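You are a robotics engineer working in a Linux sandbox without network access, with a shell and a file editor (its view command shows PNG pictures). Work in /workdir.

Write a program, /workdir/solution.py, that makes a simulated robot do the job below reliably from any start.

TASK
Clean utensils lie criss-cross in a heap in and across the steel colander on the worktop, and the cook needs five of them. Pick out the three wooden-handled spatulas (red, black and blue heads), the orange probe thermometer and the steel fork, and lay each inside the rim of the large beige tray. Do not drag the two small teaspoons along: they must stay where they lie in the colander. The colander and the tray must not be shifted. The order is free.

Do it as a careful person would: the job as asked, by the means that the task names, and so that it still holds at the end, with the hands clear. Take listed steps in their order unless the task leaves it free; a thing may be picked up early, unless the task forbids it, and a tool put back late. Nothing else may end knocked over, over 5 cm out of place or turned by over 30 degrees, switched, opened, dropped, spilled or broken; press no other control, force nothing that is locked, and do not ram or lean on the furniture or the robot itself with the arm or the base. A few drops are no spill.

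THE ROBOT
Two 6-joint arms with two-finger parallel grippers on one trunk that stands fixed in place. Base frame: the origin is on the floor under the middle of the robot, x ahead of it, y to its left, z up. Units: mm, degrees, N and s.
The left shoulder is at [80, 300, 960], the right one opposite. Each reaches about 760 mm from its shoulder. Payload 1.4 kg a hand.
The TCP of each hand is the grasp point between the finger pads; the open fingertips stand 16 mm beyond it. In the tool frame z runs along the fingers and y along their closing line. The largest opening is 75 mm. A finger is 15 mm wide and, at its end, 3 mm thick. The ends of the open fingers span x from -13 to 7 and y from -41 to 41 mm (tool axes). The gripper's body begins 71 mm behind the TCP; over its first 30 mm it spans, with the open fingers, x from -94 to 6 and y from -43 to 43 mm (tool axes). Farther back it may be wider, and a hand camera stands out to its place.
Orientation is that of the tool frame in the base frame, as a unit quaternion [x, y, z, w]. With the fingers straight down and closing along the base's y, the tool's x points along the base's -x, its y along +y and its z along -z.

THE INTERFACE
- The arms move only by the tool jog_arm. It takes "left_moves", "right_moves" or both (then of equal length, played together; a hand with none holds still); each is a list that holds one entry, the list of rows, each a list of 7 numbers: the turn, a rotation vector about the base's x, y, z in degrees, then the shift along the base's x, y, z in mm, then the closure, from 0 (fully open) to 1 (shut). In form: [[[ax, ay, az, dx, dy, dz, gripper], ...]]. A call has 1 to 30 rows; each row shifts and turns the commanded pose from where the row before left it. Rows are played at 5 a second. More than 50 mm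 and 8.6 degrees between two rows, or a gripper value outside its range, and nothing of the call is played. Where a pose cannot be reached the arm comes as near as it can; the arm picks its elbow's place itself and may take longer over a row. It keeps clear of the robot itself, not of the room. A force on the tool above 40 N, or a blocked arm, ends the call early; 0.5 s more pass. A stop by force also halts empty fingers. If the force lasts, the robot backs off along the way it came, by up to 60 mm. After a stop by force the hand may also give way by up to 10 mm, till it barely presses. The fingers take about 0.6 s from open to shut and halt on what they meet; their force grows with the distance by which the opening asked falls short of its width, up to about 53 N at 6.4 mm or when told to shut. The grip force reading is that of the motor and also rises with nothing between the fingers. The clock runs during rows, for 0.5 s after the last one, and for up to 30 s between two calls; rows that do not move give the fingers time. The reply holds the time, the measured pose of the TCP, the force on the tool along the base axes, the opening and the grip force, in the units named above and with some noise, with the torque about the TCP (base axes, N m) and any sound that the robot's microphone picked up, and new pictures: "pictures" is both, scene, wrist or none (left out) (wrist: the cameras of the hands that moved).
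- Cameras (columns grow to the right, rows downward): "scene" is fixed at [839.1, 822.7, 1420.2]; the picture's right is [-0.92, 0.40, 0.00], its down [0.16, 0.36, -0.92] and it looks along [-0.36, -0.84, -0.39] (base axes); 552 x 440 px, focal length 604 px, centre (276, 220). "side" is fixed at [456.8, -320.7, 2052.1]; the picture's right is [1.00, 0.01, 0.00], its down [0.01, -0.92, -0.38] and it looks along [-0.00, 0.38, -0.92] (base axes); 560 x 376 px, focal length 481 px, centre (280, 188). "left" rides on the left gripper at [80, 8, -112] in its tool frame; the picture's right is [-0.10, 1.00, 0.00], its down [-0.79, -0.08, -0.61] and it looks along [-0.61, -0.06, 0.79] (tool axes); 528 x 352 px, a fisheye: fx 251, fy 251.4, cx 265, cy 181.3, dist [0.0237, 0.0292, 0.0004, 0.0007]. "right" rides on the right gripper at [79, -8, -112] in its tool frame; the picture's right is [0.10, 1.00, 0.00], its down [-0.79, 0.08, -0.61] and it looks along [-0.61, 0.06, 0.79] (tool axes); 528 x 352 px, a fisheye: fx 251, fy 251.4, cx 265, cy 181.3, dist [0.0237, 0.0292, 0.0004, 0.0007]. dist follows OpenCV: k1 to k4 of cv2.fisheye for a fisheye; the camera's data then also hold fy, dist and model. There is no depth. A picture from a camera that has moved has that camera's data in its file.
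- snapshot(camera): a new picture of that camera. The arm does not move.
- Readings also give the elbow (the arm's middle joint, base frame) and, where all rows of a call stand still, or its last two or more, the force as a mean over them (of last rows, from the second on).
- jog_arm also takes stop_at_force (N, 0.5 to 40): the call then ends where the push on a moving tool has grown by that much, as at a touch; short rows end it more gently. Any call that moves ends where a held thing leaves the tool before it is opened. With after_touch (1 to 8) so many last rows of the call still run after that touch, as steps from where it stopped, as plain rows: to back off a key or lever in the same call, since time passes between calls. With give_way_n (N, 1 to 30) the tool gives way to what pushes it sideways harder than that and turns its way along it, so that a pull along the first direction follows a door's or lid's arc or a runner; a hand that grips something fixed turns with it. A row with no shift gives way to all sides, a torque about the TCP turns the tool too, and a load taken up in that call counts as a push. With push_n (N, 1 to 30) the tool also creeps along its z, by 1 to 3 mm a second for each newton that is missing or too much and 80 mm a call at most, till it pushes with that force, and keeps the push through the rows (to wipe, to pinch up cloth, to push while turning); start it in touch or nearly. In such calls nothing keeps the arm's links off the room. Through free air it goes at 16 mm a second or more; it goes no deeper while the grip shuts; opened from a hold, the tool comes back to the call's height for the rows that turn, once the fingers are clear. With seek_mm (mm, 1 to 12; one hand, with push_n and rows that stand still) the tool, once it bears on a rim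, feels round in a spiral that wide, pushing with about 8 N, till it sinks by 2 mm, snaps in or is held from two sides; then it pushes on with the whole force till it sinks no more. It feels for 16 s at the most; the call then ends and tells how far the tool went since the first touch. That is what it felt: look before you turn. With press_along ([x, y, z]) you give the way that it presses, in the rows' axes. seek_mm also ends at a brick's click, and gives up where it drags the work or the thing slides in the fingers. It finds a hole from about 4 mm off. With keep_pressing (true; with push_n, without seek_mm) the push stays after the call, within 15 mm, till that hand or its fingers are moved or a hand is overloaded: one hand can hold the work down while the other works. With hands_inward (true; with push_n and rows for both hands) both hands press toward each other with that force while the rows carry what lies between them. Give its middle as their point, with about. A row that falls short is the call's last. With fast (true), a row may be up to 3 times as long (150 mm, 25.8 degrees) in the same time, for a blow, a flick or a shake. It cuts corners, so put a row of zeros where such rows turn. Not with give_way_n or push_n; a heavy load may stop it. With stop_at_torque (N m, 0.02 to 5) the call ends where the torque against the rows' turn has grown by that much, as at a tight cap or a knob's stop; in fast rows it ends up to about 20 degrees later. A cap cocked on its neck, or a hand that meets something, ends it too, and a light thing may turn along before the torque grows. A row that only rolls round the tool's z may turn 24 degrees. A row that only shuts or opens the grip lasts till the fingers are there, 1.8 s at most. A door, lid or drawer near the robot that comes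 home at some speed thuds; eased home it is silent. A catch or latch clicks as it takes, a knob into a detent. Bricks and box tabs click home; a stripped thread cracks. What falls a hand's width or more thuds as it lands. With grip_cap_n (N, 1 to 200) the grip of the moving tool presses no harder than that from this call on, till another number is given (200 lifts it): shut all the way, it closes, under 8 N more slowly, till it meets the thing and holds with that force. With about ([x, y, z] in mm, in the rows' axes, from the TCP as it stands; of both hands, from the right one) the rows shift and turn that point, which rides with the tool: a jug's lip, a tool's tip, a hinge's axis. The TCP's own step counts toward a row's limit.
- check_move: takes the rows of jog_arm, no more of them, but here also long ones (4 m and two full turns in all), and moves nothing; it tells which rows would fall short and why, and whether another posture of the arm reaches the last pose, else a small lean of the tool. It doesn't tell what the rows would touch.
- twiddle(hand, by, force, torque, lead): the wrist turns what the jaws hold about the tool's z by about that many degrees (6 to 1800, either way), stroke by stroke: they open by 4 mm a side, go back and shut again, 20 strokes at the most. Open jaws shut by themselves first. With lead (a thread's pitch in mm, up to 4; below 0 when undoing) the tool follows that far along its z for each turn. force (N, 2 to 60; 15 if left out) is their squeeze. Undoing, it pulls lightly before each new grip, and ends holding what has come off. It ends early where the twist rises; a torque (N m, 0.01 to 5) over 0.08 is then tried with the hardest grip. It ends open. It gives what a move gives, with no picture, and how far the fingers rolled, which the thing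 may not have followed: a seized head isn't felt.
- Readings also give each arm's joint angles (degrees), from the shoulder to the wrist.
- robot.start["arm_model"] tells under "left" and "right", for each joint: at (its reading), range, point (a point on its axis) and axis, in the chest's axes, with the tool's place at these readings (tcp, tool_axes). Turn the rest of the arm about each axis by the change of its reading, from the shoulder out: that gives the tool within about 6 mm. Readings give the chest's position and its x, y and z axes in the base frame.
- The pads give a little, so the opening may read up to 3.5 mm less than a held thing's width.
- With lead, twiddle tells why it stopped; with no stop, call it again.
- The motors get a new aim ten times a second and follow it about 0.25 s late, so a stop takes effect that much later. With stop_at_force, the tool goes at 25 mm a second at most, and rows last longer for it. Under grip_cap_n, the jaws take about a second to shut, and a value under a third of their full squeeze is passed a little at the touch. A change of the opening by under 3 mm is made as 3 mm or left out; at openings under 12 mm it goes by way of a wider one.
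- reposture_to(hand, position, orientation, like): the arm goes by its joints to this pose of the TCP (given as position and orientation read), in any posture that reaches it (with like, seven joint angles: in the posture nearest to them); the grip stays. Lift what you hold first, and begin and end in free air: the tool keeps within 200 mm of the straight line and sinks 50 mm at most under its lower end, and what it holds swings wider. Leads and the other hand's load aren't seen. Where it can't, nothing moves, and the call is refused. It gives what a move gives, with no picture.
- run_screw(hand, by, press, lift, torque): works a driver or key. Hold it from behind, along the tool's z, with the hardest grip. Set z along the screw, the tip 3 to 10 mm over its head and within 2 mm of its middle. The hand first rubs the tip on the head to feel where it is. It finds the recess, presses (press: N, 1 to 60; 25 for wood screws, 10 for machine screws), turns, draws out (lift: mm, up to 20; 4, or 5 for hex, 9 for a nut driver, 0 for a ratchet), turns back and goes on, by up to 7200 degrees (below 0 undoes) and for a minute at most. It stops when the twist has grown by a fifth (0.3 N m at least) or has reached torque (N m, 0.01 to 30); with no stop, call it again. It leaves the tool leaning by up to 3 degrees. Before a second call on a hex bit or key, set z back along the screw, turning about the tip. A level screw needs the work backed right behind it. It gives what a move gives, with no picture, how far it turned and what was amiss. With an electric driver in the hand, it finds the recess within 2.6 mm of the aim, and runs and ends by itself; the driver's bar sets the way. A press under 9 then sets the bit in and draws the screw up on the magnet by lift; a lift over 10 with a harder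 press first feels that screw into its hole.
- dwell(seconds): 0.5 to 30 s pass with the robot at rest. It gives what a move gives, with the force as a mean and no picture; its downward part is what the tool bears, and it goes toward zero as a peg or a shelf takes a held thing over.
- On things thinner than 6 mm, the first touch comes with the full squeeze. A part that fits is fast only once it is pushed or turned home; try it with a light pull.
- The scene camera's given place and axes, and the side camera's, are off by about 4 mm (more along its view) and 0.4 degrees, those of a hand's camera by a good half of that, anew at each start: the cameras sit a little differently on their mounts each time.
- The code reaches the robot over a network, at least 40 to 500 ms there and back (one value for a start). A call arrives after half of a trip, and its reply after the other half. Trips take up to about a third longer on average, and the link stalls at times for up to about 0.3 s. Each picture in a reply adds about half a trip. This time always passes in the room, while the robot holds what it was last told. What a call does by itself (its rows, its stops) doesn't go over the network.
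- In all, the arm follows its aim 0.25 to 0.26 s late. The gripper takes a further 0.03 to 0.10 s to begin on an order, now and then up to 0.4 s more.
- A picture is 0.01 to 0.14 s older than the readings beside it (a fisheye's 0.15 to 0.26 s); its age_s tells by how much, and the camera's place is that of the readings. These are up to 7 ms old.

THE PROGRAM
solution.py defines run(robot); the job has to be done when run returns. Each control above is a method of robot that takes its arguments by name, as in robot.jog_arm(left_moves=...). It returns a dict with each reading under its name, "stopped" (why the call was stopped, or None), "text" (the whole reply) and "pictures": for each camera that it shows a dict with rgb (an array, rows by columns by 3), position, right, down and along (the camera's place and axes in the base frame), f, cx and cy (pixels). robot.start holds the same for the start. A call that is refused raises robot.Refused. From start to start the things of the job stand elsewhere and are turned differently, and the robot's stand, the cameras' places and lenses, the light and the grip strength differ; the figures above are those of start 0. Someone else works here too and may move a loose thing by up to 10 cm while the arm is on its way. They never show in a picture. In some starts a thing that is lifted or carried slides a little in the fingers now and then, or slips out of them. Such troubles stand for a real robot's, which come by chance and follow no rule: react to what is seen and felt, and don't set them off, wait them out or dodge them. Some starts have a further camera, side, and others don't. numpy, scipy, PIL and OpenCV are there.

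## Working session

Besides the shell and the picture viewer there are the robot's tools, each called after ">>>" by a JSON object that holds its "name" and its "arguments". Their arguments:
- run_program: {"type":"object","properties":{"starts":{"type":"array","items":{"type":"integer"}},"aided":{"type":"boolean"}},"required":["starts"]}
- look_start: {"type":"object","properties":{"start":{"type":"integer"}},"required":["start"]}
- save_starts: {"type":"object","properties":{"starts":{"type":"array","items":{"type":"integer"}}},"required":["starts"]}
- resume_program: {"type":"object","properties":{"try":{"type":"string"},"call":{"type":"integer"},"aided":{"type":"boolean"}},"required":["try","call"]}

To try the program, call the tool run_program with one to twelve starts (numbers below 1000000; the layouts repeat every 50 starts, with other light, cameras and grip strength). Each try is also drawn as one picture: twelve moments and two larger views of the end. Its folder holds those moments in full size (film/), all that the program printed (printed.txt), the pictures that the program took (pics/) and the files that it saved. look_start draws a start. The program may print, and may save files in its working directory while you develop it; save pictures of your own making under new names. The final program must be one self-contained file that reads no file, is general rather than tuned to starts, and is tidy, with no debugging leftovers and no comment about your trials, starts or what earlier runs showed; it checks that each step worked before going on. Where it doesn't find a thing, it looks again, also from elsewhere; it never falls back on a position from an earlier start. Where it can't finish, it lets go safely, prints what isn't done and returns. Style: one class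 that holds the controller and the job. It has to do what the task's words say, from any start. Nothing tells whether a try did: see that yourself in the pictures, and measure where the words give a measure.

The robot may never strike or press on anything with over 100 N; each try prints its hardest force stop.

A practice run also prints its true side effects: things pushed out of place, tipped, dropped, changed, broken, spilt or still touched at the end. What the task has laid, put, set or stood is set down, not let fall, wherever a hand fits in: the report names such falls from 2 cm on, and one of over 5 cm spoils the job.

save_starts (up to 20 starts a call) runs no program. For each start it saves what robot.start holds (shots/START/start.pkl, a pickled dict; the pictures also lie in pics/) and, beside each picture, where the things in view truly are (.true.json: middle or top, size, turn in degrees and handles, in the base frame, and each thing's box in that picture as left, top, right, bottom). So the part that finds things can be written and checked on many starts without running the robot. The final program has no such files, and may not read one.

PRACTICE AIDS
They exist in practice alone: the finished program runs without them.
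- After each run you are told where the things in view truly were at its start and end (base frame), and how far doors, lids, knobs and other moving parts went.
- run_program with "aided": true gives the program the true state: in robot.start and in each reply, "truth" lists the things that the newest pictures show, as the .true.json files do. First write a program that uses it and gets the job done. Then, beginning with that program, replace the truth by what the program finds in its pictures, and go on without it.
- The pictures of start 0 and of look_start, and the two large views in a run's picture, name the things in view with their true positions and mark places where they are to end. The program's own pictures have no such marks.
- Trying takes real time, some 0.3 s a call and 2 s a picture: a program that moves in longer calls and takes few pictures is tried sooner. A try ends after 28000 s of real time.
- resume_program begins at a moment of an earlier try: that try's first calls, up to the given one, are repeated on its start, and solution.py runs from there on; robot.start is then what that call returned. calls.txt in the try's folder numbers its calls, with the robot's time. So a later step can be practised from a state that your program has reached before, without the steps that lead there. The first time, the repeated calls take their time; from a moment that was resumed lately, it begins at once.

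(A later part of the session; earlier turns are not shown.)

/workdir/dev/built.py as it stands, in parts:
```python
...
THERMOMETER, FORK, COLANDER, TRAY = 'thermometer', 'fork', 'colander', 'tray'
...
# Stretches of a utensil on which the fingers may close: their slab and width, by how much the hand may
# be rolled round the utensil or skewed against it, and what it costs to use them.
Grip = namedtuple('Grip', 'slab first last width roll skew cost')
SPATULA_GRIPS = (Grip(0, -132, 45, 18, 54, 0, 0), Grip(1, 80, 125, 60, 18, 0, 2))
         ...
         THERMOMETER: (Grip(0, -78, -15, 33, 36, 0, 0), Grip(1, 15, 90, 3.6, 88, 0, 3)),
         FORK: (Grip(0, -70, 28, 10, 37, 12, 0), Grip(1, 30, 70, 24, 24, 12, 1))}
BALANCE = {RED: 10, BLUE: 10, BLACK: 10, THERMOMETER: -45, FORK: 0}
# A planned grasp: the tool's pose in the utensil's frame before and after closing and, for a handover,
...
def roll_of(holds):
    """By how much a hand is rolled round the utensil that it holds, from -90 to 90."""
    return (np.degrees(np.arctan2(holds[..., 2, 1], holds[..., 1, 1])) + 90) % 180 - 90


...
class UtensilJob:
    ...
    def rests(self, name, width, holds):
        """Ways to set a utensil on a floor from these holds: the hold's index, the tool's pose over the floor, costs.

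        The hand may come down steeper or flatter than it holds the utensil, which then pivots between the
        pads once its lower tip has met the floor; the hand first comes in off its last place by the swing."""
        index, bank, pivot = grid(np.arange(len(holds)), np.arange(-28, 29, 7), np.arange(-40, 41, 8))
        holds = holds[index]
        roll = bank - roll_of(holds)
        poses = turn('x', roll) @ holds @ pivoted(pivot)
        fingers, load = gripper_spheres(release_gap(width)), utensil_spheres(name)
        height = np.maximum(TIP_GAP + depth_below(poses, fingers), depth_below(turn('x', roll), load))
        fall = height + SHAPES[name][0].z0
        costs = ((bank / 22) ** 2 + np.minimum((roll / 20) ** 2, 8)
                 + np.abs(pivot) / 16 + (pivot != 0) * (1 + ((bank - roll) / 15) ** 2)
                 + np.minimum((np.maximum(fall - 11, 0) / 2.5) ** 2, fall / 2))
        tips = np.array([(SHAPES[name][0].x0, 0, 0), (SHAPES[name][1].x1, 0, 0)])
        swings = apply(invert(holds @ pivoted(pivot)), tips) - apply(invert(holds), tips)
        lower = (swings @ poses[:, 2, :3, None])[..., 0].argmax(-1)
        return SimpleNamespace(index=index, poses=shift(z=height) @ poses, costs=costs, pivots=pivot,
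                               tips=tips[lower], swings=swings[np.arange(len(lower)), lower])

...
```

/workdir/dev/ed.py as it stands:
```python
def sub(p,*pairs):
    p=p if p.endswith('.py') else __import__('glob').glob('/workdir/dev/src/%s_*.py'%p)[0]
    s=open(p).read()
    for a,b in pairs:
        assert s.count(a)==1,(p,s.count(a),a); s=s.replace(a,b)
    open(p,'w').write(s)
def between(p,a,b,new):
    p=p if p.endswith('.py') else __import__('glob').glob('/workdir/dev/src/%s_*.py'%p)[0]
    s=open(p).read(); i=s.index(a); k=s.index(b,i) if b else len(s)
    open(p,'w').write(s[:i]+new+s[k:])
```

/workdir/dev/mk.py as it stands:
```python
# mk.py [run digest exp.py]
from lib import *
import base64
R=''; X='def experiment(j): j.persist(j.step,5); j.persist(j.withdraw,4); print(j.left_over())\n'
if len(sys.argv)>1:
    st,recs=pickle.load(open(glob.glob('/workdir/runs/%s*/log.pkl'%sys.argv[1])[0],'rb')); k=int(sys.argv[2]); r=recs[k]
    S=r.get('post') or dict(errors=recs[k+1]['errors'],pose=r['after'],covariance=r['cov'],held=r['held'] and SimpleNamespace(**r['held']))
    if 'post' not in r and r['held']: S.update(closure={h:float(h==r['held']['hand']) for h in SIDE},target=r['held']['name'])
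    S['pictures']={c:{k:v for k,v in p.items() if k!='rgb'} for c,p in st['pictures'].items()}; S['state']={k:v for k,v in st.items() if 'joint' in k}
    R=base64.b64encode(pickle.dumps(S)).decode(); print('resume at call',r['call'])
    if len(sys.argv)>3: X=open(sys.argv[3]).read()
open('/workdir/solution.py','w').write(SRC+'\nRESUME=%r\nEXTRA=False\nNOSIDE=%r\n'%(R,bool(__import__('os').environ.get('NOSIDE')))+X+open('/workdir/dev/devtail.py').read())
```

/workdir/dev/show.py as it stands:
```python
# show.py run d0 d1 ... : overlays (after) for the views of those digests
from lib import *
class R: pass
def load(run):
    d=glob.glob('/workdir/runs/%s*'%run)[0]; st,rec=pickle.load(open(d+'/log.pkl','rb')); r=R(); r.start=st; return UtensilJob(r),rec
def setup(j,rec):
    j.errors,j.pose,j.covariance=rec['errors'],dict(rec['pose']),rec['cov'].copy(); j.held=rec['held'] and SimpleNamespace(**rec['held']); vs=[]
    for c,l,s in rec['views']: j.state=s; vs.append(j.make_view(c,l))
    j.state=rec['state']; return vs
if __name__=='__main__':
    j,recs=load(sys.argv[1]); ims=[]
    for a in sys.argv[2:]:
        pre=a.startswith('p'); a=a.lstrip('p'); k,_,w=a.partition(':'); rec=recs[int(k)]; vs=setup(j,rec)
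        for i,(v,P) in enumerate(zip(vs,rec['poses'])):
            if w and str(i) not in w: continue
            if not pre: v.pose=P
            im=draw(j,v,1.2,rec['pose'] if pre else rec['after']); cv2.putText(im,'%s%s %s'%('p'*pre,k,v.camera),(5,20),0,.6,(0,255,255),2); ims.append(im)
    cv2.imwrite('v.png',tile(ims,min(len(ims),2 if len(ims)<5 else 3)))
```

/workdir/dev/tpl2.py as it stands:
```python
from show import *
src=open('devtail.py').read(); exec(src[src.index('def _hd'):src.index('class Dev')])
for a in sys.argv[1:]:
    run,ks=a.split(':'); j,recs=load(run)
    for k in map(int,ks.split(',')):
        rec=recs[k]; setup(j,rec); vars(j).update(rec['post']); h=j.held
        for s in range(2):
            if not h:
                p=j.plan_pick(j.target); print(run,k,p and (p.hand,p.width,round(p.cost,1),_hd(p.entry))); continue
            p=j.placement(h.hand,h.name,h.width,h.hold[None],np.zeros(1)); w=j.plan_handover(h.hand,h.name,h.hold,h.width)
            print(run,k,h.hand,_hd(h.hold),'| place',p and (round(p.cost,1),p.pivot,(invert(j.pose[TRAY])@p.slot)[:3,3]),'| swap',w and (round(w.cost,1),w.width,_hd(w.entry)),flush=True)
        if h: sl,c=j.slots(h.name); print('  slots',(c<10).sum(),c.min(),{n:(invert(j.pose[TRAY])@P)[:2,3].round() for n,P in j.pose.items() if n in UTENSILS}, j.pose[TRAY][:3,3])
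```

```bash
cd /workdir/dev; python - <<'EOF'
from ed import *
sub('a',("""         FORK: (Grip(0, -70, 28, 10, 37, 12, 0), Grip(1, 30, 70, 24, 24, 12, 1))}
""","""         FORK: (Grip(0, -70, 28, 10, 18, 12, 0), Grip(1, 30, 70, 24, 24, 12, 1), Grip(0, -70, 28, 10, 37, 12, 9))}
"""),("""# be rolled round the utensil or skewed against it, and what it costs to use them.
""","""# be rolled round the utensil or skewed against it, and what it costs to use them. A hand that is rolled
# far round the fork's flat handle may turn it onto its edge.
"""))
sub('d',("""        costs = ((bank / 22) ** 2 + np.minimum((roll / 20) ** 2, 8)
                 + np.abs(pivot) / 16 + (pivot != 0) * (1 + ((bank - roll) / 15) ** 2)
""","""        crooked = (roll_of(holds) + 45) % 90 - 45
        costs = ((bank / 22) ** 2 + np.minimum((roll / 20) ** 2, 8)
                 + np.abs(pivot) / 16 + (pivot != 0) * (1 + (crooked / 15) ** 2)
"""))
EOF
awk 'length>120' src/*.py; python -c "import lib"; (OMP_NUM_THREADS=1 timeout 500 python tpl2.py 020_start340:30,33 020_start319:38,41 > o1.txt 2>&1 &) ; sleep 1; OMP_NUM_THREADS=1 timeout 500 python tpl2.py 016_start119:40,43 018_start306:26 020_start336:36 018_start307:30 2>&1 | grep -v slots | cut -c1-230;  grep -v slots o1.txt | cut -c1-230
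```

```text
016_start119 40 ('right', 10, np.float64(50.4), 'u11 lean-55 roll34 skew10 off[0.4  0.35]')
016_start119 40 ('right', 10, np.float64(51.8), 'u11 lean-56 roll34 skew10 off[0.07 0.06]')
016_start119 43 right u12 lean-60 roll90 skew0 off[ 0.15 -0.01] | place (np.float64(13.1), np.int64(16), array([42., 44.,  0.])) | swap (np.float64(18.0), 10, 'u-45 lean30 roll0 skew0 off[ 0.   -0.87]')
016_start119 43 right u12 lean-60 roll90 skew0 off[ 0.15 -0.01] | place (np.float64(13.1), np.int64(16), array([42., 44.,  0.])) | swap (np.float64(17.7), 10, 'u-58 lean-10 roll0 skew-0 off[ 0.   -0.98]')
018_start306 26 ('left', 10, np.float64(3.7), 'u13 lean-47 roll7 skew6 off[-0.36 -1.5 ]')
018_start306 26 ('left', 10, np.float64(3.9), 'u10 lean-47 roll10 skew3 off[-0.16 -0.71]')
020_start336 36 ('left', 24, np.float64(23.9), 'u41 lean-75 roll8 skew5 off[-0.03 -0.06]')
020_start336 36 ('left', 24, np.float64(24.1), 'u41 lean-75 roll8 skew5 off[-0.29 -0.56]')
018_start307 30 ('left', 10, np.float64(5.3), 'u15 lean-55 roll2 skew0 off[-0.03 -0.72]')
018_start307 30 ('left', 10, np.float64(5.4), 'u15 lean-54 roll2 skew1 off[-0.04 -0.6 ]')
020_start340 30 ('left', 24, np.float64(8.3), 'u40 lean-48 roll0 skew0 off[-0.01 -1.04]')
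020_start340 30 ('left', 24, np.float64(8.5), 'u39 lean-49 roll0 skew0 off[-0.   -0.87]')
020_start340 33 right u20 lean-36 roll90 skew-0 off[-0.47 -0.  ] | place None | swap (np.float64(22.3), 10, 'u-46 lean-30 roll0 skew-0 off[ 0.   -0.87]')
020_start340 33 right u20 lean-36 roll90 skew-0 off[-0.47 -0.  ] | place None | swap (np.float64(19.8), 10, 'u-34 lean-30 roll0 skew-0 off[ 0.   -0.87]')
020_start319 38 ('right', 10, np.float64(44.3), 'u11 lean-55 roll32 skew10 off[0.47 0.43]')
020_start319 38 ('right', 10, np.float64(44.3), 'u12 lean-54 roll33 skew10 off[0.25 0.23]')
020_start319 41 right u12 lean-63 roll90 skew-0 off[0.96 0.02] | place None | swap (np.float64(17.4), 10, 'u-58 lean10 roll0 skew-0 off[-0.   -0.98]')
020_start319 41 right u12 lean-63 roll90 skew-0 off[0.96 0.02] | place None | swap (np.float64(17.4), 10, 'u-46 lean-0 roll0 skew-0 off[ 0. -1.]')
```

```bash
cd /workdir/dev; python mk.py; python -c "import ast;ast.parse(open('/workdir/solution.py').read())"
```

```text
(no output)
```

>>> {"name": "run_program", "arguments": {"starts": [308,310,314,315,321,323,325,333,335,343,348,369]}}

```text
start 308: the program ran to its end; ended at 702 s after 380 calls; force stops 0; side effects: none; picture: runs/025_start308/film.png
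truly, at the start (base frame, mm): silicone spatula middle [600.0, 109.0, 1085.0], turned 40.0 degrees; serving tray middle [605.0, -238.0, 924.0], turned 0.0 degrees; turner middle [605.0, 107.0, 1072.0], turned 130.0 degrees; dough scraper middle [601.0, 105.0, 1063.0], turned 80.0 degrees; probe thermometer middle [604.0, 111.0, 1048.0], turned 40.0 degrees; fork middle [582.0, 123.0, 996.0], turned 142.0 degrees; washing machine soap drawer middle [622.0, 280.0, 770.0], slid to 0.0 (shut 0.0, open 200.0); washing machine program dial middle [531.0, 102.0, 776.0], turned to -0.0 degrees (shut 0.0, open 315.0); dishwasher program dial middle [473.0, -475.0, 777.0], turned to 0.0 degrees (shut 0.0, open 240.0); granite board middle [642.0, 178.0, 918.0], turned 0.0 degrees; colander middle [602.0, 110.0, 988.0], turned 0.0 degrees; teaspoon middle [604.0, 111.0, 953.0], turned 20.0 degrees; washing machine start button middle [539.0, -156.0, 760.0], slid to -0.0 (shut 0.0, open 2.0); thermometer button middle [532.0, 51.0, 1059.0], slid to -0.0 (shut 0.0, open 4.0); teaspoon middle [692.0, 110.0, 930.0], turned 110.0 degrees; washing machine power button middle [539.0, -51.0, 760.0], slid to -0.0 (shut 0.0, open 2.0)
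truly, at the end (base frame, mm): silicone spatula middle [605.0, -318.0, 919.0], turned 0.0 degrees; serving tray middle [605.0, -239.0, 924.0], turned 0.0 degrees; turner middle [606.0, -238.0, 919.0], turned 0.0 degrees; dough scraper middle [607.0, -161.0, 919.0], turned -1.0 degrees; probe thermometer middle [576.0, -200.0, 923.0], turned -2.0 degrees; fork middle [564.0, -274.0, 916.0], turned 0.0 degrees; thermometer button middle [482.0, -197.0, 935.0], slid to -0.0 (shut 0.0, open 4.0)
truly, parts that move: washing machine soap drawer slides from 0 (shut) to 200 (open) mm: 0 at the start, 0 to 0 on the way, 0 at the end; washing machine program dial turns from 0 (shut) to 315 (open) degrees: -0 at the start, -0 to -0 on the way, -0 at the end; dishwasher program dial turns from 0 (shut) to 240 (open) degrees: 0 at the start, 0 to 0 on the way, 0 at the end; washing machine start button slides from 0 (shut) to 2 (open) mm: -0 at the start, -0 to -0 on the way, -0 at the end; thermometer button slides from 0 (shut) to 4 (open) mm: -0 at the start, -0 to -0 on the way, -0 at the end; washing machine power button slides from 0 (shut) to 2 (open) mm: -0 at the start, -0 to -0 on the way, -0 at the end; dishwasher power button slides from 0 (shut) to 2 (open) mm: -0 at the start, -0 to -0 on the way, -0 at the end
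All five utensils lie on the tray.

start 310: the program ran to its end; ended at 662 s after 365 calls; force stops 0; side effects: none; picture: runs/025_start310/film.png
truly, at the start (base frame, mm): silicone spatula middle [619.0, 210.0, 1085.0], turned 40.0 degrees; serving tray middle [505.0, -138.0, 924.0], turned 0.0 degrees; turner middle [624.0, 207.0, 1072.0], turned 130.0 degrees; dough scraper middle [620.0, 205.0, 1063.0], turned 80.0 degrees; probe thermometer middle [623.0, 211.0, 1048.0], turned 40.0 degrees; fork middle [601.0, 223.0, 996.0], turned 142.0 degrees; dishwasher program dial middle [373.0, -375.0, 777.0], turned to 0.0 degrees (shut 0.0, open 240.0); dishwasher power button middle [382.0, -316.0, 771.0], slid to -0.0 (shut 0.0, open 2.0); washing machine program dial middle [431.0, 202.0, 776.0], turned to -0.0 degrees (shut 0.0, open 315.0); washing machine soap drawer middle [522.0, 380.0, 770.0], slid to 0.0 (shut 0.0, open 200.0); washing machine power button middle [439.0, 49.0, 760.0], slid to -0.0 (shut 0.0, open 2.0); dishwasher start button middle [382.0, -654.0, 771.0], slid to -0.0 (shut 0.0, open 2.0); thermometer button middle [551.0, 151.0, 1059.0], slid to -0.0 (shut 0.0, open 4.0); colander middle [621.0, 210.0, 988.0], turned 0.0 degrees; teaspoon middle [623.0, 211.0, 953.0], turned 20.0 degrees; granite board middle [661.0, 278.0, 918.0], turned 0.0 degrees
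truly, at the end (base frame, mm): silicone spatula middle [505.0, -221.0, 919.0], turned 0.0 degrees; serving tray middle [506.0, -138.0, 924.0], turned 0.0 degrees; turner middle [506.0, -64.0, 919.0], turned 180.0 degrees; dough scraper middle [506.0, -136.0, 919.0], turned 0.0 degrees; probe thermometer middle [475.0, -177.0, 923.0], turned -1.0 degrees; fork middle [464.0, -105.0, 916.0], turned 0.0 degrees; thermometer button middle [381.0, -177.0, 935.0], slid to -0.0 (shut 0.0, open 4.0)
truly, parts that move: dishwasher program dial turns from 0 (shut) to 240 (open) degrees: 0 at the start, 0 to 0 on the way, 0 at the end; dishwasher power button slides from 0 (shut) to 2 (open) mm: -0 at the start, -0 to -0 on the way, -0 at the end; washing machine program dial turns from 0 (shut) to 315 (open) degrees: -0 at the start, -0 to -0 on the way, -0 at the end; washing machine soap drawer slides from 0 (shut) to 200 (open) mm: 0 at the start, 0 to 0 on the way, 0 at the end; washing machine power button slides from 0 (shut) to 2 (open) mm: -0 at the start, -0 to -0 on the way, -0 at the end; dishwasher start button slides from 0 (shut) to 2 (open) mm: -0 at the start, -0 to -0 on the way, -0 at the end; thermometer button slides from 0 (shut) to 4 (open) mm: -0 at the start, -0 to -0 on the way, -0 at the end; washing machine start button slides from 0 (shut) to 2 (open) mm: -0 at the start, -0 to -0 on the way, -0 at the end
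All five utensils lie on the tray.

start 314: the program ran to its end; ended at 651 s after 383 calls; force stops 0; side effects: none; picture: runs/025_start314/film.png
truly, at the start (base frame, mm): silicone spatula middle [615.0, 159.0, 1085.0], turned 40.0 degrees; serving tray middle [655.0, -188.0, 924.0], turned 0.0 degrees; turner middle [620.0, 157.0, 1072.0], turned 130.0 degrees; dough scraper middle [616.0, 155.0, 1063.0], turned 80.0 degrees; probe thermometer middle [619.0, 161.0, 1048.0], turned 40.0 degrees; fork middle [597.0, 173.0, 996.0], turned 142.0 degrees; dishwasher power button middle [532.0, -366.0, 771.0], slid to -0.0 (shut 0.0, open 2.0); dishwasher program dial middle [523.0, -425.0, 777.0], turned to 0.0 degrees (shut 0.0, open 240.0); washing machine program dial middle [581.0, 152.0, 776.0], turned to -0.0 degrees (shut 0.0, open 315.0); colander middle [617.0, 160.0, 988.0], turned 0.0 degrees; thermometer button middle [547.0, 101.0, 1059.0], slid to -0.0 (shut 0.0, open 4.0); teaspoon middle [619.0, 161.0, 953.0], turned 20.0 degrees; granite board middle [657.0, 228.0, 918.0], turned 0.0 degrees; washing machine start button middle [589.0, -106.0, 760.0], slid to -0.0 (shut 0.0, open 2.0); washing machine soap drawer middle [672.0, 330.0, 770.0], slid to 0.0 (shut 0.0, open 200.0); teaspoon middle [707.0, 160.0, 930.0], turned 110.0 degrees
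truly, at the end (base frame, mm): silicone spatula middle [656.0, -269.0, 919.0], turned 0.0 degrees; serving tray middle [655.0, -188.0, 924.0], turned 0.0 degrees; turner middle [655.0, -186.0, 919.0], turned 0.0 degrees; dough scraper middle [656.0, -113.0, 919.0], turned 0.0 degrees; probe thermometer middle [668.0, -228.0, 923.0], turned 0.0 degrees; fork middle [614.0, -147.0, 916.0], turned 0.0 degrees
truly, parts that move: dishwasher power button slides from 0 (shut) to 2 (open) mm: -0 at the start, -0 to -0 on the way, -0 at the end; dishwasher program dial turns from 0 (shut) to 240 (open) degrees: 0 at the start, 0 to 0 on the way, 0 at the end; washing machine program dial turns from 0 (shut) to 315 (open) degrees: -0 at the start, -0 to -0 on the way, -0 at the end; thermometer button slides from 0 (shut) to 4 (open) mm: -0 at the start, -0 to -0 on the way, -0 at the end; washing machine start button slides from 0 (shut) to 2 (open) mm: -0 at the start, -0 to -0 on the way, -0 at the end; washing machine soap drawer slides from 0 (shut) to 200 (open) mm: 0 at the start, 0 to 0 on the way, 0 at the end; washing machine power button slides from 0 (shut) to 2 (open) mm: -0 at the start, -0 to -0 on the way, -0 at the end
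All five utensils lie on the tray.

start 315: the program ran to its end; ended at 764 s after 433 calls; force stops 0; side effects: none; picture: runs/025_start315/film.png
truly, at the start (base frame, mm): silicone spatula middle [609.0, 109.0, 1085.0], turned 40.0 degrees; serving tray middle [605.0, -238.0, 924.0], turned 0.0 degrees; turner middle [614.0, 107.0, 1072.0], turned 130.0 degrees; dough scraper middle [610.0, 105.0, 1063.0], turned 80.0 degrees; probe thermometer middle [613.0, 111.0, 1048.0], turned 40.0 degrees; fork middle [591.0, 123.0, 996.0], turned 142.0 degrees; washing machine soap drawer middle [622.0, 280.0, 770.0], slid to 0.0 (shut 0.0, open 200.0); washing machine program dial middle [531.0, 102.0, 776.0], turned to -0.0 degrees (shut 0.0, open 315.0); dishwasher program dial middle [473.0, -475.0, 777.0], turned to 0.0 degrees (shut 0.0, open 240.0); granite board middle [651.0, 178.0, 918.0], turned 0.0 degrees; colander middle [611.0, 110.0, 988.0], turned 0.0 degrees; washing machine start button middle [539.0, -156.0, 760.0], slid to -0.0 (shut 0.0, open 2.0); teaspoon middle [613.0, 111.0, 953.0], turned 20.0 degrees; thermometer button middle [541.0, 51.0, 1059.0], slid to -0.0 (shut 0.0, open 4.0); teaspoon middle [701.0, 110.0, 930.0], turned 110.0 degrees; washing machine power button middle [539.0, -51.0, 760.0], slid to -0.0 (shut 0.0, open 2.0)
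truly, at the end (base frame, mm): silicone spatula middle [605.0, -318.0, 919.0], turned 0.0 degrees; serving tray middle [605.0, -239.0, 924.0], turned 0.0 degrees; turner middle [605.0, -240.0, 919.0], turned 0.0 degrees; dough scraper middle [604.0, -160.0, 919.0], turned 0.0 degrees; probe thermometer middle [576.0, -202.0, 923.0], turned -1.0 degrees; fork middle [565.0, -281.0, 916.0], turned 0.0 degrees; thermometer button middle [482.0, -200.0, 935.0], slid to -0.0 (shut 0.0, open 4.0)
truly, parts that move: washing machine soap drawer slides from 0 (shut) to 200 (open) mm: 0 at the start, 0 to 0 on the way, 0 at the end; washing machine program dial turns from 0 (shut) to 315 (open) degrees: -0 at the start, -0 to -0 on the way, -0 at the end; dishwasher program dial turns from 0 (shut) to 240 (open) degrees: 0 at the start, 0 to 0 on the way, 0 at the end; washing machine start button slides from 0 (shut) to 2 (open) mm: -0 at the start, -0 to -0 on the way, -0 at the end; thermometer button slides from 0 (shut) to 4 (open) mm: -0 at the start, -0 to -0 on the way, -0 at the end; washing machine power button slides from 0 (shut) to 2 (open) mm: -0 at the start, -0 to -0 on the way, -0 at the end; dishwasher power button slides from 0 (shut) to 2 (open) mm: -0 at the start, -0 to -0 on the way, -0 at the end
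All five utensils lie on the tray.

start 321: the program ran to its end; ended at 677 s after 373 calls; force stops 0; side effects: none; picture: runs/025_start321/film.png
truly, at the start (base frame, mm): silicone spatula middle [597.0, 110.0, 1085.0], turned 40.0 degrees; serving tray middle [605.0, -238.0, 924.0], turned 0.0 degrees; turner middle [602.0, 107.0, 1072.0], turned 130.0 degrees; dough scraper middle [598.0, 105.0, 1063.0], turned 80.0 degrees; probe thermometer middle [601.0, 111.0, 1048.0], turned 40.0 degrees; fork middle [579.0, 123.0, 996.0], turned 142.0 degrees; dishwasher power button middle [482.0, -416.0, 771.0], slid to -0.0 (shut 0.0, open 2.0); washing machine soap drawer middle [622.0, 280.0, 770.0], slid to 0.0 (shut 0.0, open 200.0); washing machine program dial middle [531.0, 102.0, 776.0], turned to -0.0 degrees (shut 0.0, open 315.0); dishwasher program dial middle [473.0, -475.0, 777.0], turned to 0.0 degrees (shut 0.0, open 240.0); granite board middle [639.0, 178.0, 918.0], turned 0.0 degrees; colander middle [599.0, 110.0, 988.0], turned 0.0 degrees; teaspoon middle [601.0, 111.0, 953.0], turned 20.0 degrees; washing machine start button middle [539.0, -156.0, 760.0], slid to -0.0 (shut 0.0, open 2.0); thermometer button middle [529.0, 51.0, 1059.0], slid to -0.0 (shut 0.0, open 4.0); teaspoon middle [689.0, 110.0, 930.0], turned 110.0 degrees
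truly, at the end (base frame, mm): silicone spatula middle [605.0, -320.0, 919.0], turned 0.0 degrees; serving tray middle [605.0, -239.0, 924.0], turned 0.0 degrees; turner middle [604.0, -244.0, 919.0], turned 1.0 degrees; dough scraper middle [606.0, -156.0, 919.0], turned 1.0 degrees; probe thermometer middle [581.0, -204.0, 923.0], turned 1.0 degrees; fork middle [564.0, -283.0, 916.0], turned 0.0 degrees
truly, parts that move: dishwasher power button slides from 0 (shut) to 2 (open) mm: -0 at the start, -0 to -0 on the way, -0 at the end; washing machine soap drawer slides from 0 (shut) to 200 (open) mm: 0 at the start, 0 to 0 on the way, 0 at the end; washing machine program dial turns from 0 (shut) to 315 (open) degrees: -0 at the start, -0 to -0 on the way, -0 at the end; dishwasher program dial turns from 0 (shut) to 240 (open) degrees: 0 at the start, 0 to 0 on the way, 0 at the end; washing machine start button slides from 0 (shut) to 2 (open) mm: -0 at the start, -0 to -0 on the way, -0 at the end; thermometer button slides from 0 (shut) to 4 (open) mm: -0 at the start, -0 to -0 on the way, -0 at the end; washing machine power button slides from 0 (shut) to 2 (open) mm: -0 at the start, -0 to -0 on the way, -0 at the end
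All five utensils lie on the tray.

start 323: the program did not end by itself; ended at 282 s after 151 calls; force stops 0; side effects: none; picture: runs/025_start323/film.png
truly, at the start (base frame, mm): silicone spatula middle [407.0, 210.0, 1085.0], turned 40.0 degrees; serving tray middle [455.0, -138.0, 924.0], turned 0.0 degrees; turner middle [412.0, 207.0, 1072.0], turned 130.0 degrees; dough scraper middle [408.0, 205.0, 1063.0], turned 80.0 degrees; probe thermometer middle [411.0, 211.0, 1048.0], turned 40.0 degrees; fork middle [389.0, 223.0, 996.0], turned 142.0 degrees; dishwasher program dial middle [323.0, -375.0, 777.0], turned to 0.0 degrees (shut 0.0, open 240.0); granite board middle [449.0, 278.0, 918.0], turned 0.0 degrees; dishwasher power button middle [332.0, -316.0, 771.0], slid to -0.0 (shut 0.0, open 2.0); colander middle [409.0, 210.0, 988.0], turned 0.0 degrees; teaspoon middle [411.0, 211.0, 953.0], turned 20.0 degrees; thermometer button middle [339.0, 151.0, 1059.0], slid to -0.0 (shut 0.0, open 4.0); dishwasher start button middle [332.0, -654.0, 771.0], slid to -0.0 (shut 0.0, open 2.0); washing machine soap drawer middle [472.0, 380.0, 770.0], slid to 0.0 (shut 0.0, open 200.0); teaspoon middle [499.0, 210.0, 930.0], turned 110.0 degrees; washing machine program dial middle [381.0, 202.0, 776.0], turned to -0.0 degrees (shut 0.0, open 315.0)
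truly, at the end (base frame, mm): silicone spatula middle [457.0, -218.0, 919.0], turned 0.0 degrees; serving tray middle [455.0, -139.0, 924.0], turned 0.0 degrees; turner middle [454.0, -60.0, 919.0], turned -180.0 degrees; dough scraper middle [408.0, 205.0, 1063.0], turned 80.0 degrees; probe thermometer middle [411.0, 211.0, 1048.0], turned 40.0 degrees; fork middle [389.0, 223.0, 996.0], turned 142.0 degrees; thermometer button middle [339.0, 151.0, 1059.0], slid to -0.0 (shut 0.0, open 4.0); colander middle [409.0, 210.0, 988.0], turned 0.0 degrees; teaspoon middle [411.0, 211.0, 953.0], turned 20.0 degrees; teaspoon middle [499.0, 210.0, 930.0], turned 110.0 degrees; granite board middle [449.0, 278.0, 918.0], turned 0.0 degrees
truly, parts that move: dishwasher program dial turns from 0 (shut) to 240 (open) degrees: 0 at the start, 0 to 0 on the way, 0 at the end; dishwasher power button slides from 0 (shut) to 2 (open) mm: -0 at the start, -0 to -0 on the way, -0 at the end; thermometer button slides from 0 (shut) to 4 (open) mm: -0 at the start, -0 to -0 on the way, -0 at the end; dishwasher start button slides from 0 (shut) to 2 (open) mm: -0 at the start, -0 to -0 on the way, -0 at the end; washing machine soap drawer slides from 0 (shut) to 200 (open) mm: 0 at the start, 0 to 0 on the way, 0 at the end; washing machine program dial turns from 0 (shut) to 315 (open) degrees: -0 at the start, -0 to -0 on the way, -0 at the end

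start 325: the program ran to its end; ended at 772 s after 432 calls; force stops 0; side effects: none; picture: runs/025_start325/film.png
truly, at the start (base frame, mm): silicone spatula middle [583.0, 159.0, 1085.0], turned 40.0 degrees; serving tray middle [655.0, -188.0, 924.0], turned 0.0 degrees; turner middle [588.0, 157.0, 1072.0], turned 130.0 degrees; dough scraper middle [584.0, 155.0, 1063.0], turned 80.0 degrees; probe thermometer middle [587.0, 161.0, 1048.0], turned 40.0 degrees; fork middle [565.0, 173.0, 996.0], turned 142.0 degrees; dishwasher power button middle [532.0, -366.0, 771.0], slid to -0.0 (shut 0.0, open 2.0); dishwasher program dial middle [523.0, -425.0, 777.0], turned to 0.0 degrees (shut 0.0, open 240.0); colander middle [585.0, 160.0, 988.0], turned 0.0 degrees; granite board middle [625.0, 228.0, 918.0], turned 0.0 degrees; washing machine program dial middle [581.0, 152.0, 776.0], turned to -0.0 degrees (shut 0.0, open 315.0); teaspoon middle [587.0, 161.0, 953.0], turned 20.0 degrees; thermometer button middle [515.0, 101.0, 1059.0], slid to -0.0 (shut 0.0, open 4.0); washing machine start button middle [589.0, -106.0, 760.0], slid to -0.0 (shut 0.0, open 2.0); washing machine soap drawer middle [672.0, 330.0, 770.0], slid to 0.0 (shut 0.0, open 200.0); teaspoon middle [675.0, 160.0, 930.0], turned 110.0 degrees
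truly, at the end (base frame, mm): silicone spatula middle [655.0, -269.0, 919.0], turned 0.0 degrees; serving tray middle [655.0, -188.0, 924.0], turned 0.0 degrees; turner middle [663.0, -157.0, 919.0], turned 0.0 degrees; dough scraper middle [655.0, -265.0, 929.0], turned 0.0 degrees; probe thermometer middle [642.0, -115.0, 923.0], turned -1.0 degrees; fork middle [628.0, -212.0, 916.0], turned 0.0 degrees
truly, parts that move: dishwasher power button slides from 0 (shut) to 2 (open) mm: -0 at the start, -0 to -0 on the way, -0 at the end; dishwasher program dial turns from 0 (shut) to 240 (open) degrees: 0 at the start, 0 to 0 on the way, 0 at the end; washing machine program dial turns from 0 (shut) to 315 (open) degrees: -0 at the start, -0 to -0 on the way, -0 at the end; thermometer button slides from 0 (shut) to 4 (open) mm: -0 at the start, -0 to -0 on the way, -0 at the end; washing machine start button slides from 0 (shut) to 2 (open) mm: -0 at the start, -0 to -0 on the way, -0 at the end; washing machine soap drawer slides from 0 (shut) to 200 (open) mm: 0 at the start, 0 to 0 on the way, 0 at the end; washing machine power button slides from 0 (shut) to 2 (open) mm: -0 at the start, -0 to -0 on the way, -0 at the end
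All five utensils lie on the tray.

start 333: the program ran to its end; ended at 735 s after 407 calls; force stops 0; side effects: none; picture: runs/025_start333/film.png
truly, at the start (base frame, mm): silicone spatula middle [602.0, 159.0, 1085.0], turned 40.0 degrees; serving tray middle [655.0, -188.0, 924.0], turned 0.0 degrees; turner middle [608.0, 157.0, 1072.0], turned 130.0 degrees; dough scraper middle [604.0, 155.0, 1063.0], turned 80.0 degrees; probe thermometer middle [607.0, 161.0, 1048.0], turned 40.0 degrees; fork middle [585.0, 173.0, 996.0], turned 142.0 degrees; dishwasher power button middle [532.0, -366.0, 771.0], slid to -0.0 (shut 0.0, open 2.0); dishwasher program dial middle [523.0, -425.0, 777.0], turned to 0.0 degrees (shut 0.0, open 240.0); washing machine program dial middle [581.0, 152.0, 776.0], turned to -0.0 degrees (shut 0.0, open 315.0); colander middle [605.0, 160.0, 988.0], turned 0.0 degrees; teaspoon middle [607.0, 161.0, 953.0], turned 20.0 degrees; granite board middle [645.0, 228.0, 918.0], turned 0.0 degrees; thermometer button middle [535.0, 101.0, 1059.0], slid to -0.0 (shut 0.0, open 4.0); washing machine start button middle [589.0, -106.0, 760.0], slid to -0.0 (shut 0.0, open 2.0); washing machine soap drawer middle [672.0, 330.0, 770.0], slid to 0.0 (shut 0.0, open 200.0); teaspoon middle [695.0, 160.0, 930.0], turned 110.0 degrees
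truly, at the end (base frame, mm): silicone spatula middle [654.0, -270.0, 919.0], turned 0.0 degrees; serving tray middle [655.0, -190.0, 924.0], turned 0.0 degrees; turner middle [654.0, -188.0, 919.0], turned 0.0 degrees; dough scraper middle [654.0, -112.0, 919.0], turned 0.0 degrees; probe thermometer middle [625.0, -230.0, 923.0], turned 0.0 degrees; fork middle [614.0, -148.0, 916.0], turned 1.0 degrees
truly, parts that move: dishwasher power button slides from 0 (shut) to 2 (open) mm: -0 at the start, -0 to -0 on the way, -0 at the end; dishwasher program dial turns from 0 (shut) to 240 (open) degrees: 0 at the start, 0 to 0 on the way, 0 at the end; washing machine program dial turns from 0 (shut) to 315 (open) degrees: -0 at the start, -0 to -0 on the way, -0 at the end; thermometer button slides from 0 (shut) to 4 (open) mm: -0 at the start, -0 to -0 on the way, -0 at the end; washing machine start button slides from 0 (shut) to 2 (open) mm: -0 at the start, -0 to -0 on the way, -0 at the end; washing machine soap drawer slides from 0 (shut) to 200 (open) mm: 0 at the start, 0 to 0 on the way, 0 at the end; washing machine power button slides from 0 (shut) to 2 (open) mm: -0 at the start, -0 to -0 on the way, -0 at the end
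All five utensils lie on the tray.

start 335: the program ran to its end; ended at 725 s after 370 calls; force stops 0; side effects: none; picture: runs/025_start335/film.png
truly, at the start (base frame, mm): silicone spatula middle [609.0, 159.0, 1085.0], turned 40.0 degrees; serving tray middle [655.0, -188.0, 924.0], turned 0.0 degrees; turner middle [614.0, 157.0, 1072.0], turned 130.0 degrees; dough scraper middle [610.0, 155.0, 1063.0], turned 80.0 degrees; probe thermometer middle [613.0, 161.0, 1048.0], turned 40.0 degrees; fork middle [591.0, 173.0, 996.0], turned 142.0 degrees; dishwasher power button middle [532.0, -366.0, 771.0], slid to -0.0 (shut 0.0, open 2.0); dishwasher program dial middle [523.0, -425.0, 777.0], turned to 0.0 degrees (shut 0.0, open 240.0); washing machine program dial middle [581.0, 152.0, 776.0], turned to -0.0 degrees (shut 0.0, open 315.0); colander middle [611.0, 160.0, 988.0], turned 0.0 degrees; thermometer button middle [541.0, 101.0, 1059.0], slid to -0.0 (shut 0.0, open 4.0); teaspoon middle [613.0, 161.0, 953.0], turned 20.0 degrees; granite board middle [651.0, 228.0, 918.0], turned 0.0 degrees; washing machine start button middle [589.0, -106.0, 760.0], slid to -0.0 (shut 0.0, open 2.0); washing machine soap drawer middle [672.0, 330.0, 770.0], slid to 0.0 (shut 0.0, open 200.0); teaspoon middle [701.0, 160.0, 930.0], turned 110.0 degrees
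truly, at the end (base frame, mm): silicone spatula middle [657.0, -267.0, 919.0], turned 1.0 degrees; serving tray middle [655.0, -188.0, 924.0], turned 0.0 degrees; turner middle [653.0, -183.0, 919.0], turned 1.0 degrees; dough scraper middle [655.0, -108.0, 919.0], turned 0.0 degrees; probe thermometer middle [655.0, -226.0, 923.0], turned 0.0 degrees; fork middle [613.0, -140.0, 916.0], turned 0.0 degrees
truly, parts that move: dishwasher power button slides from 0 (shut) to 2 (open) mm: -0 at the start, -0 to -0 on the way, -0 at the end; dishwasher program dial turns from 0 (shut) to 240 (open) degrees: 0 at the start, 0 to 0 on the way, 0 at the end; washing machine program dial turns from 0 (shut) to 315 (open) degrees: -0 at the start, -0 to -0 on the way, -0 at the end; thermometer button slides from 0 (shut) to 4 (open) mm: -0 at the start, -0 to -0 on the way, -0 at the end; washing machine start button slides from 0 (shut) to 2 (open) mm: -0 at the start, -0 to -0 on the way, -0 at the end; washing machine soap drawer slides from 0 (shut) to 200 (open) mm: 0 at the start, 0 to 0 on the way, 0 at the end; washing machine power button slides from 0 (shut) to 2 (open) mm: -0 at the start, -0 to -0 on the way, -0 at the end
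All five utensils lie on the tray.

start 343: the program ran to its end; ended at 5302 s after 2166 calls; force stops 0; side effects: none; picture: runs/025_start343/film.png
truly, at the start (base frame, mm): silicone spatula middle [614.0, 159.0, 1085.0], turned 40.0 degrees; serving tray middle [655.0, -188.0, 924.0], turned 0.0 degrees; turner middle [619.0, 157.0, 1072.0], turned 130.0 degrees; dough scraper middle [615.0, 155.0, 1063.0], turned 80.0 degrees; probe thermometer middle [618.0, 161.0, 1048.0], turned 40.0 degrees; fork middle [596.0, 173.0, 996.0], turned 142.0 degrees; dishwasher power button middle [532.0, -366.0, 771.0], slid to -0.0 (shut 0.0, open 2.0); dishwasher program dial middle [523.0, -425.0, 777.0], turned to 0.0 degrees (shut 0.0, open 240.0); washing machine program dial middle [581.0, 152.0, 776.0], turned to -0.0 degrees (shut 0.0, open 315.0); colander middle [616.0, 160.0, 988.0], turned 0.0 degrees; thermometer button middle [546.0, 101.0, 1059.0], slid to -0.0 (shut 0.0, open 4.0); teaspoon middle [618.0, 161.0, 953.0], turned 20.0 degrees; granite board middle [656.0, 228.0, 918.0], turned 0.0 degrees; washing machine start button middle [589.0, -106.0, 760.0], slid to -0.0 (shut 0.0, open 2.0); washing machine soap drawer middle [672.0, 330.0, 770.0], slid to 0.0 (shut 0.0, open 200.0); teaspoon middle [706.0, 160.0, 930.0], turned 110.0 degrees
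truly, at the end (base frame, mm): silicone spatula middle [668.0, -277.0, 919.0], turned 1.0 degrees; serving tray middle [667.0, -196.0, 924.0], turned 1.0 degrees; turner middle [677.0, -215.0, 919.0], turned 6.0 degrees; dough scraper middle [668.0, -124.0, 919.0], turned -1.0 degrees; probe thermometer middle [672.0, -167.0, 925.0], turned 4.0 degrees; fork middle [616.0, -136.0, 925.0], turned 28.0 degrees
truly, parts that move: dishwasher power button slides from 0 (shut) to 2 (open) mm: -0 at the start, -0 to -0 on the way, -0 at the end; dishwasher program dial turns from 0 (shut) to 240 (open) degrees: 0 at the start, 0 to 0 on the way, 0 at the end; washing machine program dial turns from 0 (shut) to 315 (open) degrees: -0 at the start, -0 to -0 on the way, -0 at the end; thermometer button slides from 0 (shut) to 4 (open) mm: -0 at the start, -0 to 3.3 on the way, -0 at the end; washing machine start button slides from 0 (shut) to 2 (open) mm: -0 at the start, -0 to -0 on the way, -0 at the end; washing machine soap drawer slides from 0 (shut) to 200 (open) mm: 0 at the start, 0 to 0 on the way, 0 at the end; washing machine power button slides from 0 (shut) to 2 (open) mm: -0 at the start, -0 to -0 on the way, -0 at the end
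Setback: the right arm was stopped: stopped in row 3 (right hand): the arm was blocked (hand on something outside); the commanded pose is now the measured one
Setback: the fork was not found
Setback: the fingers missed the thermometer
Setback: the fork was not found
Setback: the fork was not found
Setback: the fork was not found
Setback: the fork was not found
Setback: the fork was not found
Setback: the fork was not found
Setback: the fork was not found
Setback: the fork was not found
Setback: the fork was not found
Setback: the fork was not found
Setback: the fork was not found
Setback: the fork was not found
Setback: the fork was not found
Setback: the fork was not found
Not on the tray: fork

start 348: the program ran to its end; ended at 565 s after 314 calls; force stops 0; side effects: none; picture: runs/025_start348/film.png
truly, at the start (base frame, mm): silicone spatula middle [470.0, 209.0, 1085.0], turned 40.0 degrees; serving tray middle [505.0, -138.0, 924.0], turned 0.0 degrees; turner middle [475.0, 207.0, 1072.0], turned 130.0 degrees; dough scraper middle [471.0, 205.0, 1063.0], turned 80.0 degrees; probe thermometer middle [474.0, 211.0, 1048.0], turned 40.0 degrees; fork middle [452.0, 223.0, 996.0], turned 142.0 degrees; dishwasher program dial middle [373.0, -375.0, 777.0], turned to 0.0 degrees (shut 0.0, open 240.0); dishwasher power button middle [382.0, -316.0, 771.0], slid to -0.0 (shut 0.0, open 2.0); granite board middle [512.0, 278.0, 918.0], turned 0.0 degrees; washing machine program dial middle [431.0, 202.0, 776.0], turned to -0.0 degrees (shut 0.0, open 315.0); washing machine soap drawer middle [522.0, 380.0, 770.0], slid to 0.0 (shut 0.0, open 200.0); colander middle [472.0, 210.0, 988.0], turned 0.0 degrees; teaspoon middle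 [474.0, 211.0, 953.0], turned 20.0 degrees; thermometer button middle [402.0, 151.0, 1059.0], slid to -0.0 (shut 0.0, open 4.0); teaspoon middle [562.0, 210.0, 930.0], turned 110.0 degrees; dishwasher start button middle [382.0, -654.0, 771.0], slid to -0.0 (shut 0.0, open 2.0)
truly, at the end (base frame, mm): silicone spatula middle [507.0, -219.0, 919.0], turned 0.0 degrees; serving tray middle [505.0, -138.0, 924.0], turned 0.0 degrees; turner middle [503.0, -61.0, 919.0], turned 180.0 degrees; dough scraper middle [505.0, -140.0, 919.0], turned 0.0 degrees; probe thermometer middle [478.0, -175.0, 923.0], turned 1.0 degrees; fork middle [462.0, -110.0, 916.0], turned 180.0 degrees; colander middle [472.0, 210.0, 988.0], turned 0.0 degrees; thermometer button middle [384.0, -177.0, 935.0], slid to -0.0 (shut 0.0, open 4.0); teaspoon middle [474.0, 211.0, 953.0], turned 20.0 degrees
truly, parts that move: dishwasher program dial turns from 0 (shut) to 240 (open) degrees: 0 at the start, 0 to 0 on the way, 0 at the end; dishwasher power button slides from 0 (shut) to 2 (open) mm: -0 at the start, -0 to -0 on the way, -0 at the end; washing machine program dial turns from 0 (shut) to 315 (open) degrees: -0 at the start, -0 to -0 on the way, -0 at the end; washing machine soap drawer slides from 0 (shut) to 200 (open) mm: 0 at the start, 0 to 0 on the way, 0 at the end; thermometer button slides from 0 (shut) to 4 (open) mm: -0 at the start, -0 to -0 on the way, -0 at the end; dishwasher start button slides from 0 (shut) to 2 (open) mm: -0 at the start, -0 to -0 on the way, -0 at the end; washing machine start button slides from 0 (shut) to 2 (open) mm: -0 at the start, -0 to -0 on the way, -0 at the end; washing machine power button slides from 0 (shut) to 2 (open)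 mm: -0 at the start, -0 to -0 on the way, -0 at the end
All five utensils lie on the tray.

start 369: the program ran to its end; ended at 701 s after 458 calls; force stops 0; side effects: none; picture: runs/025_start369/film.png
truly, at the start (base frame, mm): silicone spatula middle [643.0, -140.0, 1085.0], turned 40.0 degrees; serving tray middle [455.0, -488.0, 924.0], turned 0.0 degrees; turner middle [648.0, -143.0, 1072.0], turned 130.0 degrees; dough scraper middle [644.0, -145.0, 1063.0], turned 80.0 degrees; probe thermometer middle [647.0, -139.0, 1048.0], turned 40.0 degrees; fork middle [625.0, -127.0, 996.0], turned 142.0 degrees; dishwasher power button middle [332.0, -666.0, 771.0], slid to -0.0 (shut 0.0, open 2.0); dishwasher program dial middle [323.0, -725.0, 777.0], turned to 0.0 degrees (shut 0.0, open 240.0); washing machine soap drawer middle [472.0, 30.0, 770.0], slid to 0.0 (shut 0.0, open 200.0); thermometer button middle [575.0, -199.0, 1059.0], slid to -0.0 (shut 0.0, open 4.0); washing machine program dial middle [381.0, -148.0, 776.0], turned to -0.0 degrees (shut 0.0, open 315.0)
truly, at the end (base frame, mm): silicone spatula middle [455.0, -568.0, 919.0], turned 0.0 degrees; serving tray middle [455.0, -488.0, 924.0], turned 0.0 degrees; turner middle [454.0, -488.0, 919.0], turned 0.0 degrees; dough scraper middle [455.0, -412.0, 919.0], turned 0.0 degrees; probe thermometer middle [426.0, -530.0, 923.0], turned 0.0 degrees; fork middle [413.0, -454.0, 916.0], turned -180.0 degrees; thermometer button middle [332.0, -529.0, 935.0], slid to -0.0 (shut 0.0, open 4.0)
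truly, parts that move: dishwasher power button slides from 0 (shut) to 2 (open) mm: -0 at the start, -0 to -0 on the way, -0 at the end; dishwasher program dial turns from 0 (shut) to 240 (open) degrees: 0 at the start, 0 to 0 on the way, 0 at the end; washing machine soap drawer slides from 0 (shut) to 200 (open) mm: 0 at the start, 0 to 0 on the way, 0 at the end; thermometer button slides from 0 (shut) to 4 (open) mm: -0 at the start, -0 to -0 on the way, -0 at the end; washing machine program dial turns from 0 (shut) to 315 (open) degrees: -0 at the start, -0 to -0 on the way, -0 at the end; kitchen spray trigger turns from 0 (shut) to 22 (open) degrees: -0 at the start, -0 to -0 on the way, -0 at the end; washing machine start button slides from 0 (shut) to 2 (open) mm: -0 at the start, -0 to -0 on the way, -0 at the end; washing machine power button slides from 0 (shut) to 2 (open) mm: -0 at the start, -0 to -0 on the way, -0 at the end
All five utensils lie on the tray.
```

```bash
cd /workdir/runs; ls -la 025_start323; tail -5 025_start323/log.txt | cut -c1-200; tail -3 025_start323/calls.txt; cat 025_start323/printed.txt; echo; sed -E 's/(col)[0-9.-]+\/[0-9.]+ //g' 025_start343/log.txt | grep -nE 'TAKE|LAY|TROUBLE|SET|JOG|NEW' | cut -c1-190 | head -40
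```

```text
total 1524
drwxr-xr-x  4 agent agent    4096 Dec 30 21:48 .
drwxr-xr-x 79 agent agent    4096 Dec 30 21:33 ..
-rw-r--r--  1 agent agent    2870 Jan  1  1970 calls.txt
drwxr-xr-x  2 agent agent    4096 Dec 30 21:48 film
-rw-r--r--  1 agent agent 1441286 Jan  1  1970 film.png
-rw-r--r--  1 agent agent    2733 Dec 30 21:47 log.txt
drwxr-xr-x  2 agent agent    4096 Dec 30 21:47 pics
-rw-r--r--  1 agent agent       0 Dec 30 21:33 printed.txt
-rw-r--r--  1 agent agent   91054 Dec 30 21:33 solution.py
[133 760]   settle 2 [ 0.6 -0.9 -2.4] [-0.1 -0.3 -0.2] F [0.9, -1.2, -0.8]
[134 765]   gap left 25.2 -> 25.2 0.1
[142 817] D14 rss  col0.77/1.6 tra0.83/2.1 red0.80/2.6 blu0.73/2.0 bla0.84/2.3 the0.67/1.5  
[146 856]   gap left 75.0 -> 75.2 0.0
[151 868] D15 lss  col0.78/2.1 tra0.82/2.4 red0.71/2.9 blu0.86/2.7 bla0.81/2.1 the0.74/2.0  
149 281.1 s dwell
150 281.2 s snapshot
151 281.6 s snapshot

1:[21 173] D0 sslrlr  red>NEW0.71() blu>NEW0.72() bla>NEW0.73() col>NEW0.70() tra>NEW0.53()  
3:[35 263] D2 lss  tra0.65/1.1 red0.72/2.8 blu0.80/1.8 bla0.79/2.1 the>NEW0.80()  
4:[36 294] TAKE red spatula right w 18 cost 7.8 u-110 lean79 roll-0 skew0 off[-0.  -0.6] 
12:[64 442] LAY cost 3.5 piv 32 h7 [  0. -80.   0.] -0
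20:[88 588] TAKE black spatula left w 60 cost 11.3 u92 lean-38 roll0 skew-0 off[-0.  -0.9] 
28:[118 737] TAKE black spatula right w 18 cost 13.0 u-65 lean10 roll0 skew0 off[ 0. -1.] [-137.   45.  133.]
38:[155 949] LAY cost 4.2 piv -24 h10 [0. 0. 0.] -0
46:[179 1088] TAKE blue spatula left w 18 cost 13.8 u1 lean-5 roll-39 skew0 off[-1.8 -2.2] 
54:[213 1248] TAKE blue spatula right w 18 cost 14.5 u-109 lean30 roll20 skew0 off[ 0.3 -0.8] [-137.   80.  182.]
63:[244 1417] LAY cost 4.3 piv 0 h12 [ 0. 76.  0.] -0
70:[270 1547] D29 llss  tra0.67/2.5 red0.76/2.7 blu0.77/2.5 bla0.78/2.4 the>NEW0.80()  
71:[270 1551] TAKE thermometer left w 3.6 cost 46.0 u49 lean25 roll-31 skew0 off[-0.  -0.1] 
79:[304 1743] TAKE thermometer right w 3.6 cost 51.7 u89 lean-60 roll-20 skew-0 off[ 0.2 -0.5] [-214.  243.  190.]
88:[334 1918] TAKE thermometer left w 3.6 cost 22.4 u25 lean40 roll20 skew0 off[ 0.3 -0.7] [-124.  137.  206.]
96:[359 2061] SET ASIDE
101:[389 2271] D42 lllss  tra0.71/2.1 red0.70/2.1 blu0.77/1.8 bla0.79/2.0 the0.62/1.1 for>NEW0.73()  
102:[389 2275] TAKE fork left w 24 cost 10.1 u47 lean-64 roll1 skew0 off[-0.  -1.1] 
110:[419 2420] TAKE fork right w 10 cost 11.6 u-45 lean30 roll0 skew0 off[ 0.  -0.9] [-155.   48.  261.]
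119:[449 2569] LAY cost 1.8 piv 0 h13 [-42.  36.   0.] -0
121:[460 2640]   JOG right stopped in row 3 (right hand): the arm was blocked (hand on something outside); the commanded pose is now the measured one [3.1 0.8 1.2] ["right joints allow a tur
123:[460 2640] TROUBLE fork the right arm was stopped: stopped in row 3 (right hand): the arm was blocked (hand on something outside); the commanded pose is now the measured one
125:[466 2672] D51 rss  tra0.48/1.9>NEW0.70(13) red0.71/1.9 blu0.61/1.1 bla0.06/1.2!! the0.32/1.0 pre for0.70/0.5  | u-40 lean26 roll-0 skew1 off[-0.2 -0.4]
126:[467 2683] LAY cost 3.4 piv -8 h12 [-42.  40.   0.] -0
138:[555 3161] D57 rrrss  tra0.73/2.5 red0.77/1.6 blu0.84/2.5 bla0.79/1.6 the0.41/1.3>NEW0.68(348) for!!  
143:[609 3498] TROUBLE fork the fork was not found
144:[619 3562] D62 rrss  tra0.81/2.6 red0.84/3.3 blu0.78/1.5 bla0.69/3.0 the>NEW0.78()  
145:[619 3571] TAKE thermometer right w 3.6 cost 6.7 u16 lean-40 roll-7 skew-0 off[ 0.1 -1.1] 
151:[638 3651] TROUBLE thermometer the fingers missed the thermometer
154:[650 3695] D65 rrss  tra0.77/2.6 red0.78/2.0 blu0.77/3.0 bla0.70/2.9 the>NEW0.75()  
155:[650 3700] TAKE thermometer right w 33 cost 5.5 u-18 lean-41 roll-7 skew-0 off[ 0.3 -2.5] 
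164:[690 3852] LAY cost 12.0 piv 0 h16 [-42.  36.   0.] 170
173:[761 4232] D75 lllss  tra0.64/1.0>NEW0.67(782) red0.00/2.8>NEW0.76(781) blu0.00/1.7>NEW0.75(784) bla0.04/2.7>NEW0.76(781) the-0.02/2.8>NEW0.66(891) for!!  
174:[775 4344] D76 lllss  tra0.05/1.3>NEW0.66(784) red0.76/1.6 blu0.70/1.8 bla0.66/1.5 the0.40/1.8>NEW0.76(70) for!!  
177:[806 4523] TROUBLE fork the fork was not found
178:[817 4586] D79 rrss  tra0.74/2.5 red0.89/2.8 blu0.78/2.7 bla0.83/2.6 the>NEW0.81()  
179:[817 4588] TAKE thermometer right w 33 cost 8.7 u-62 lean45 roll15 skew0 off[ 0.3 -1.1] 
187:[846 4684] LAY cost 0.2 piv 0 h7 [ 0. 28.  0.] -0
200:[962 5310] TROUBLE fork the fork was not found
208:[1064 5889] TROUBLE fork the fork was not found
216:[1167 6532] TROUBLE fork the fork was not found
```

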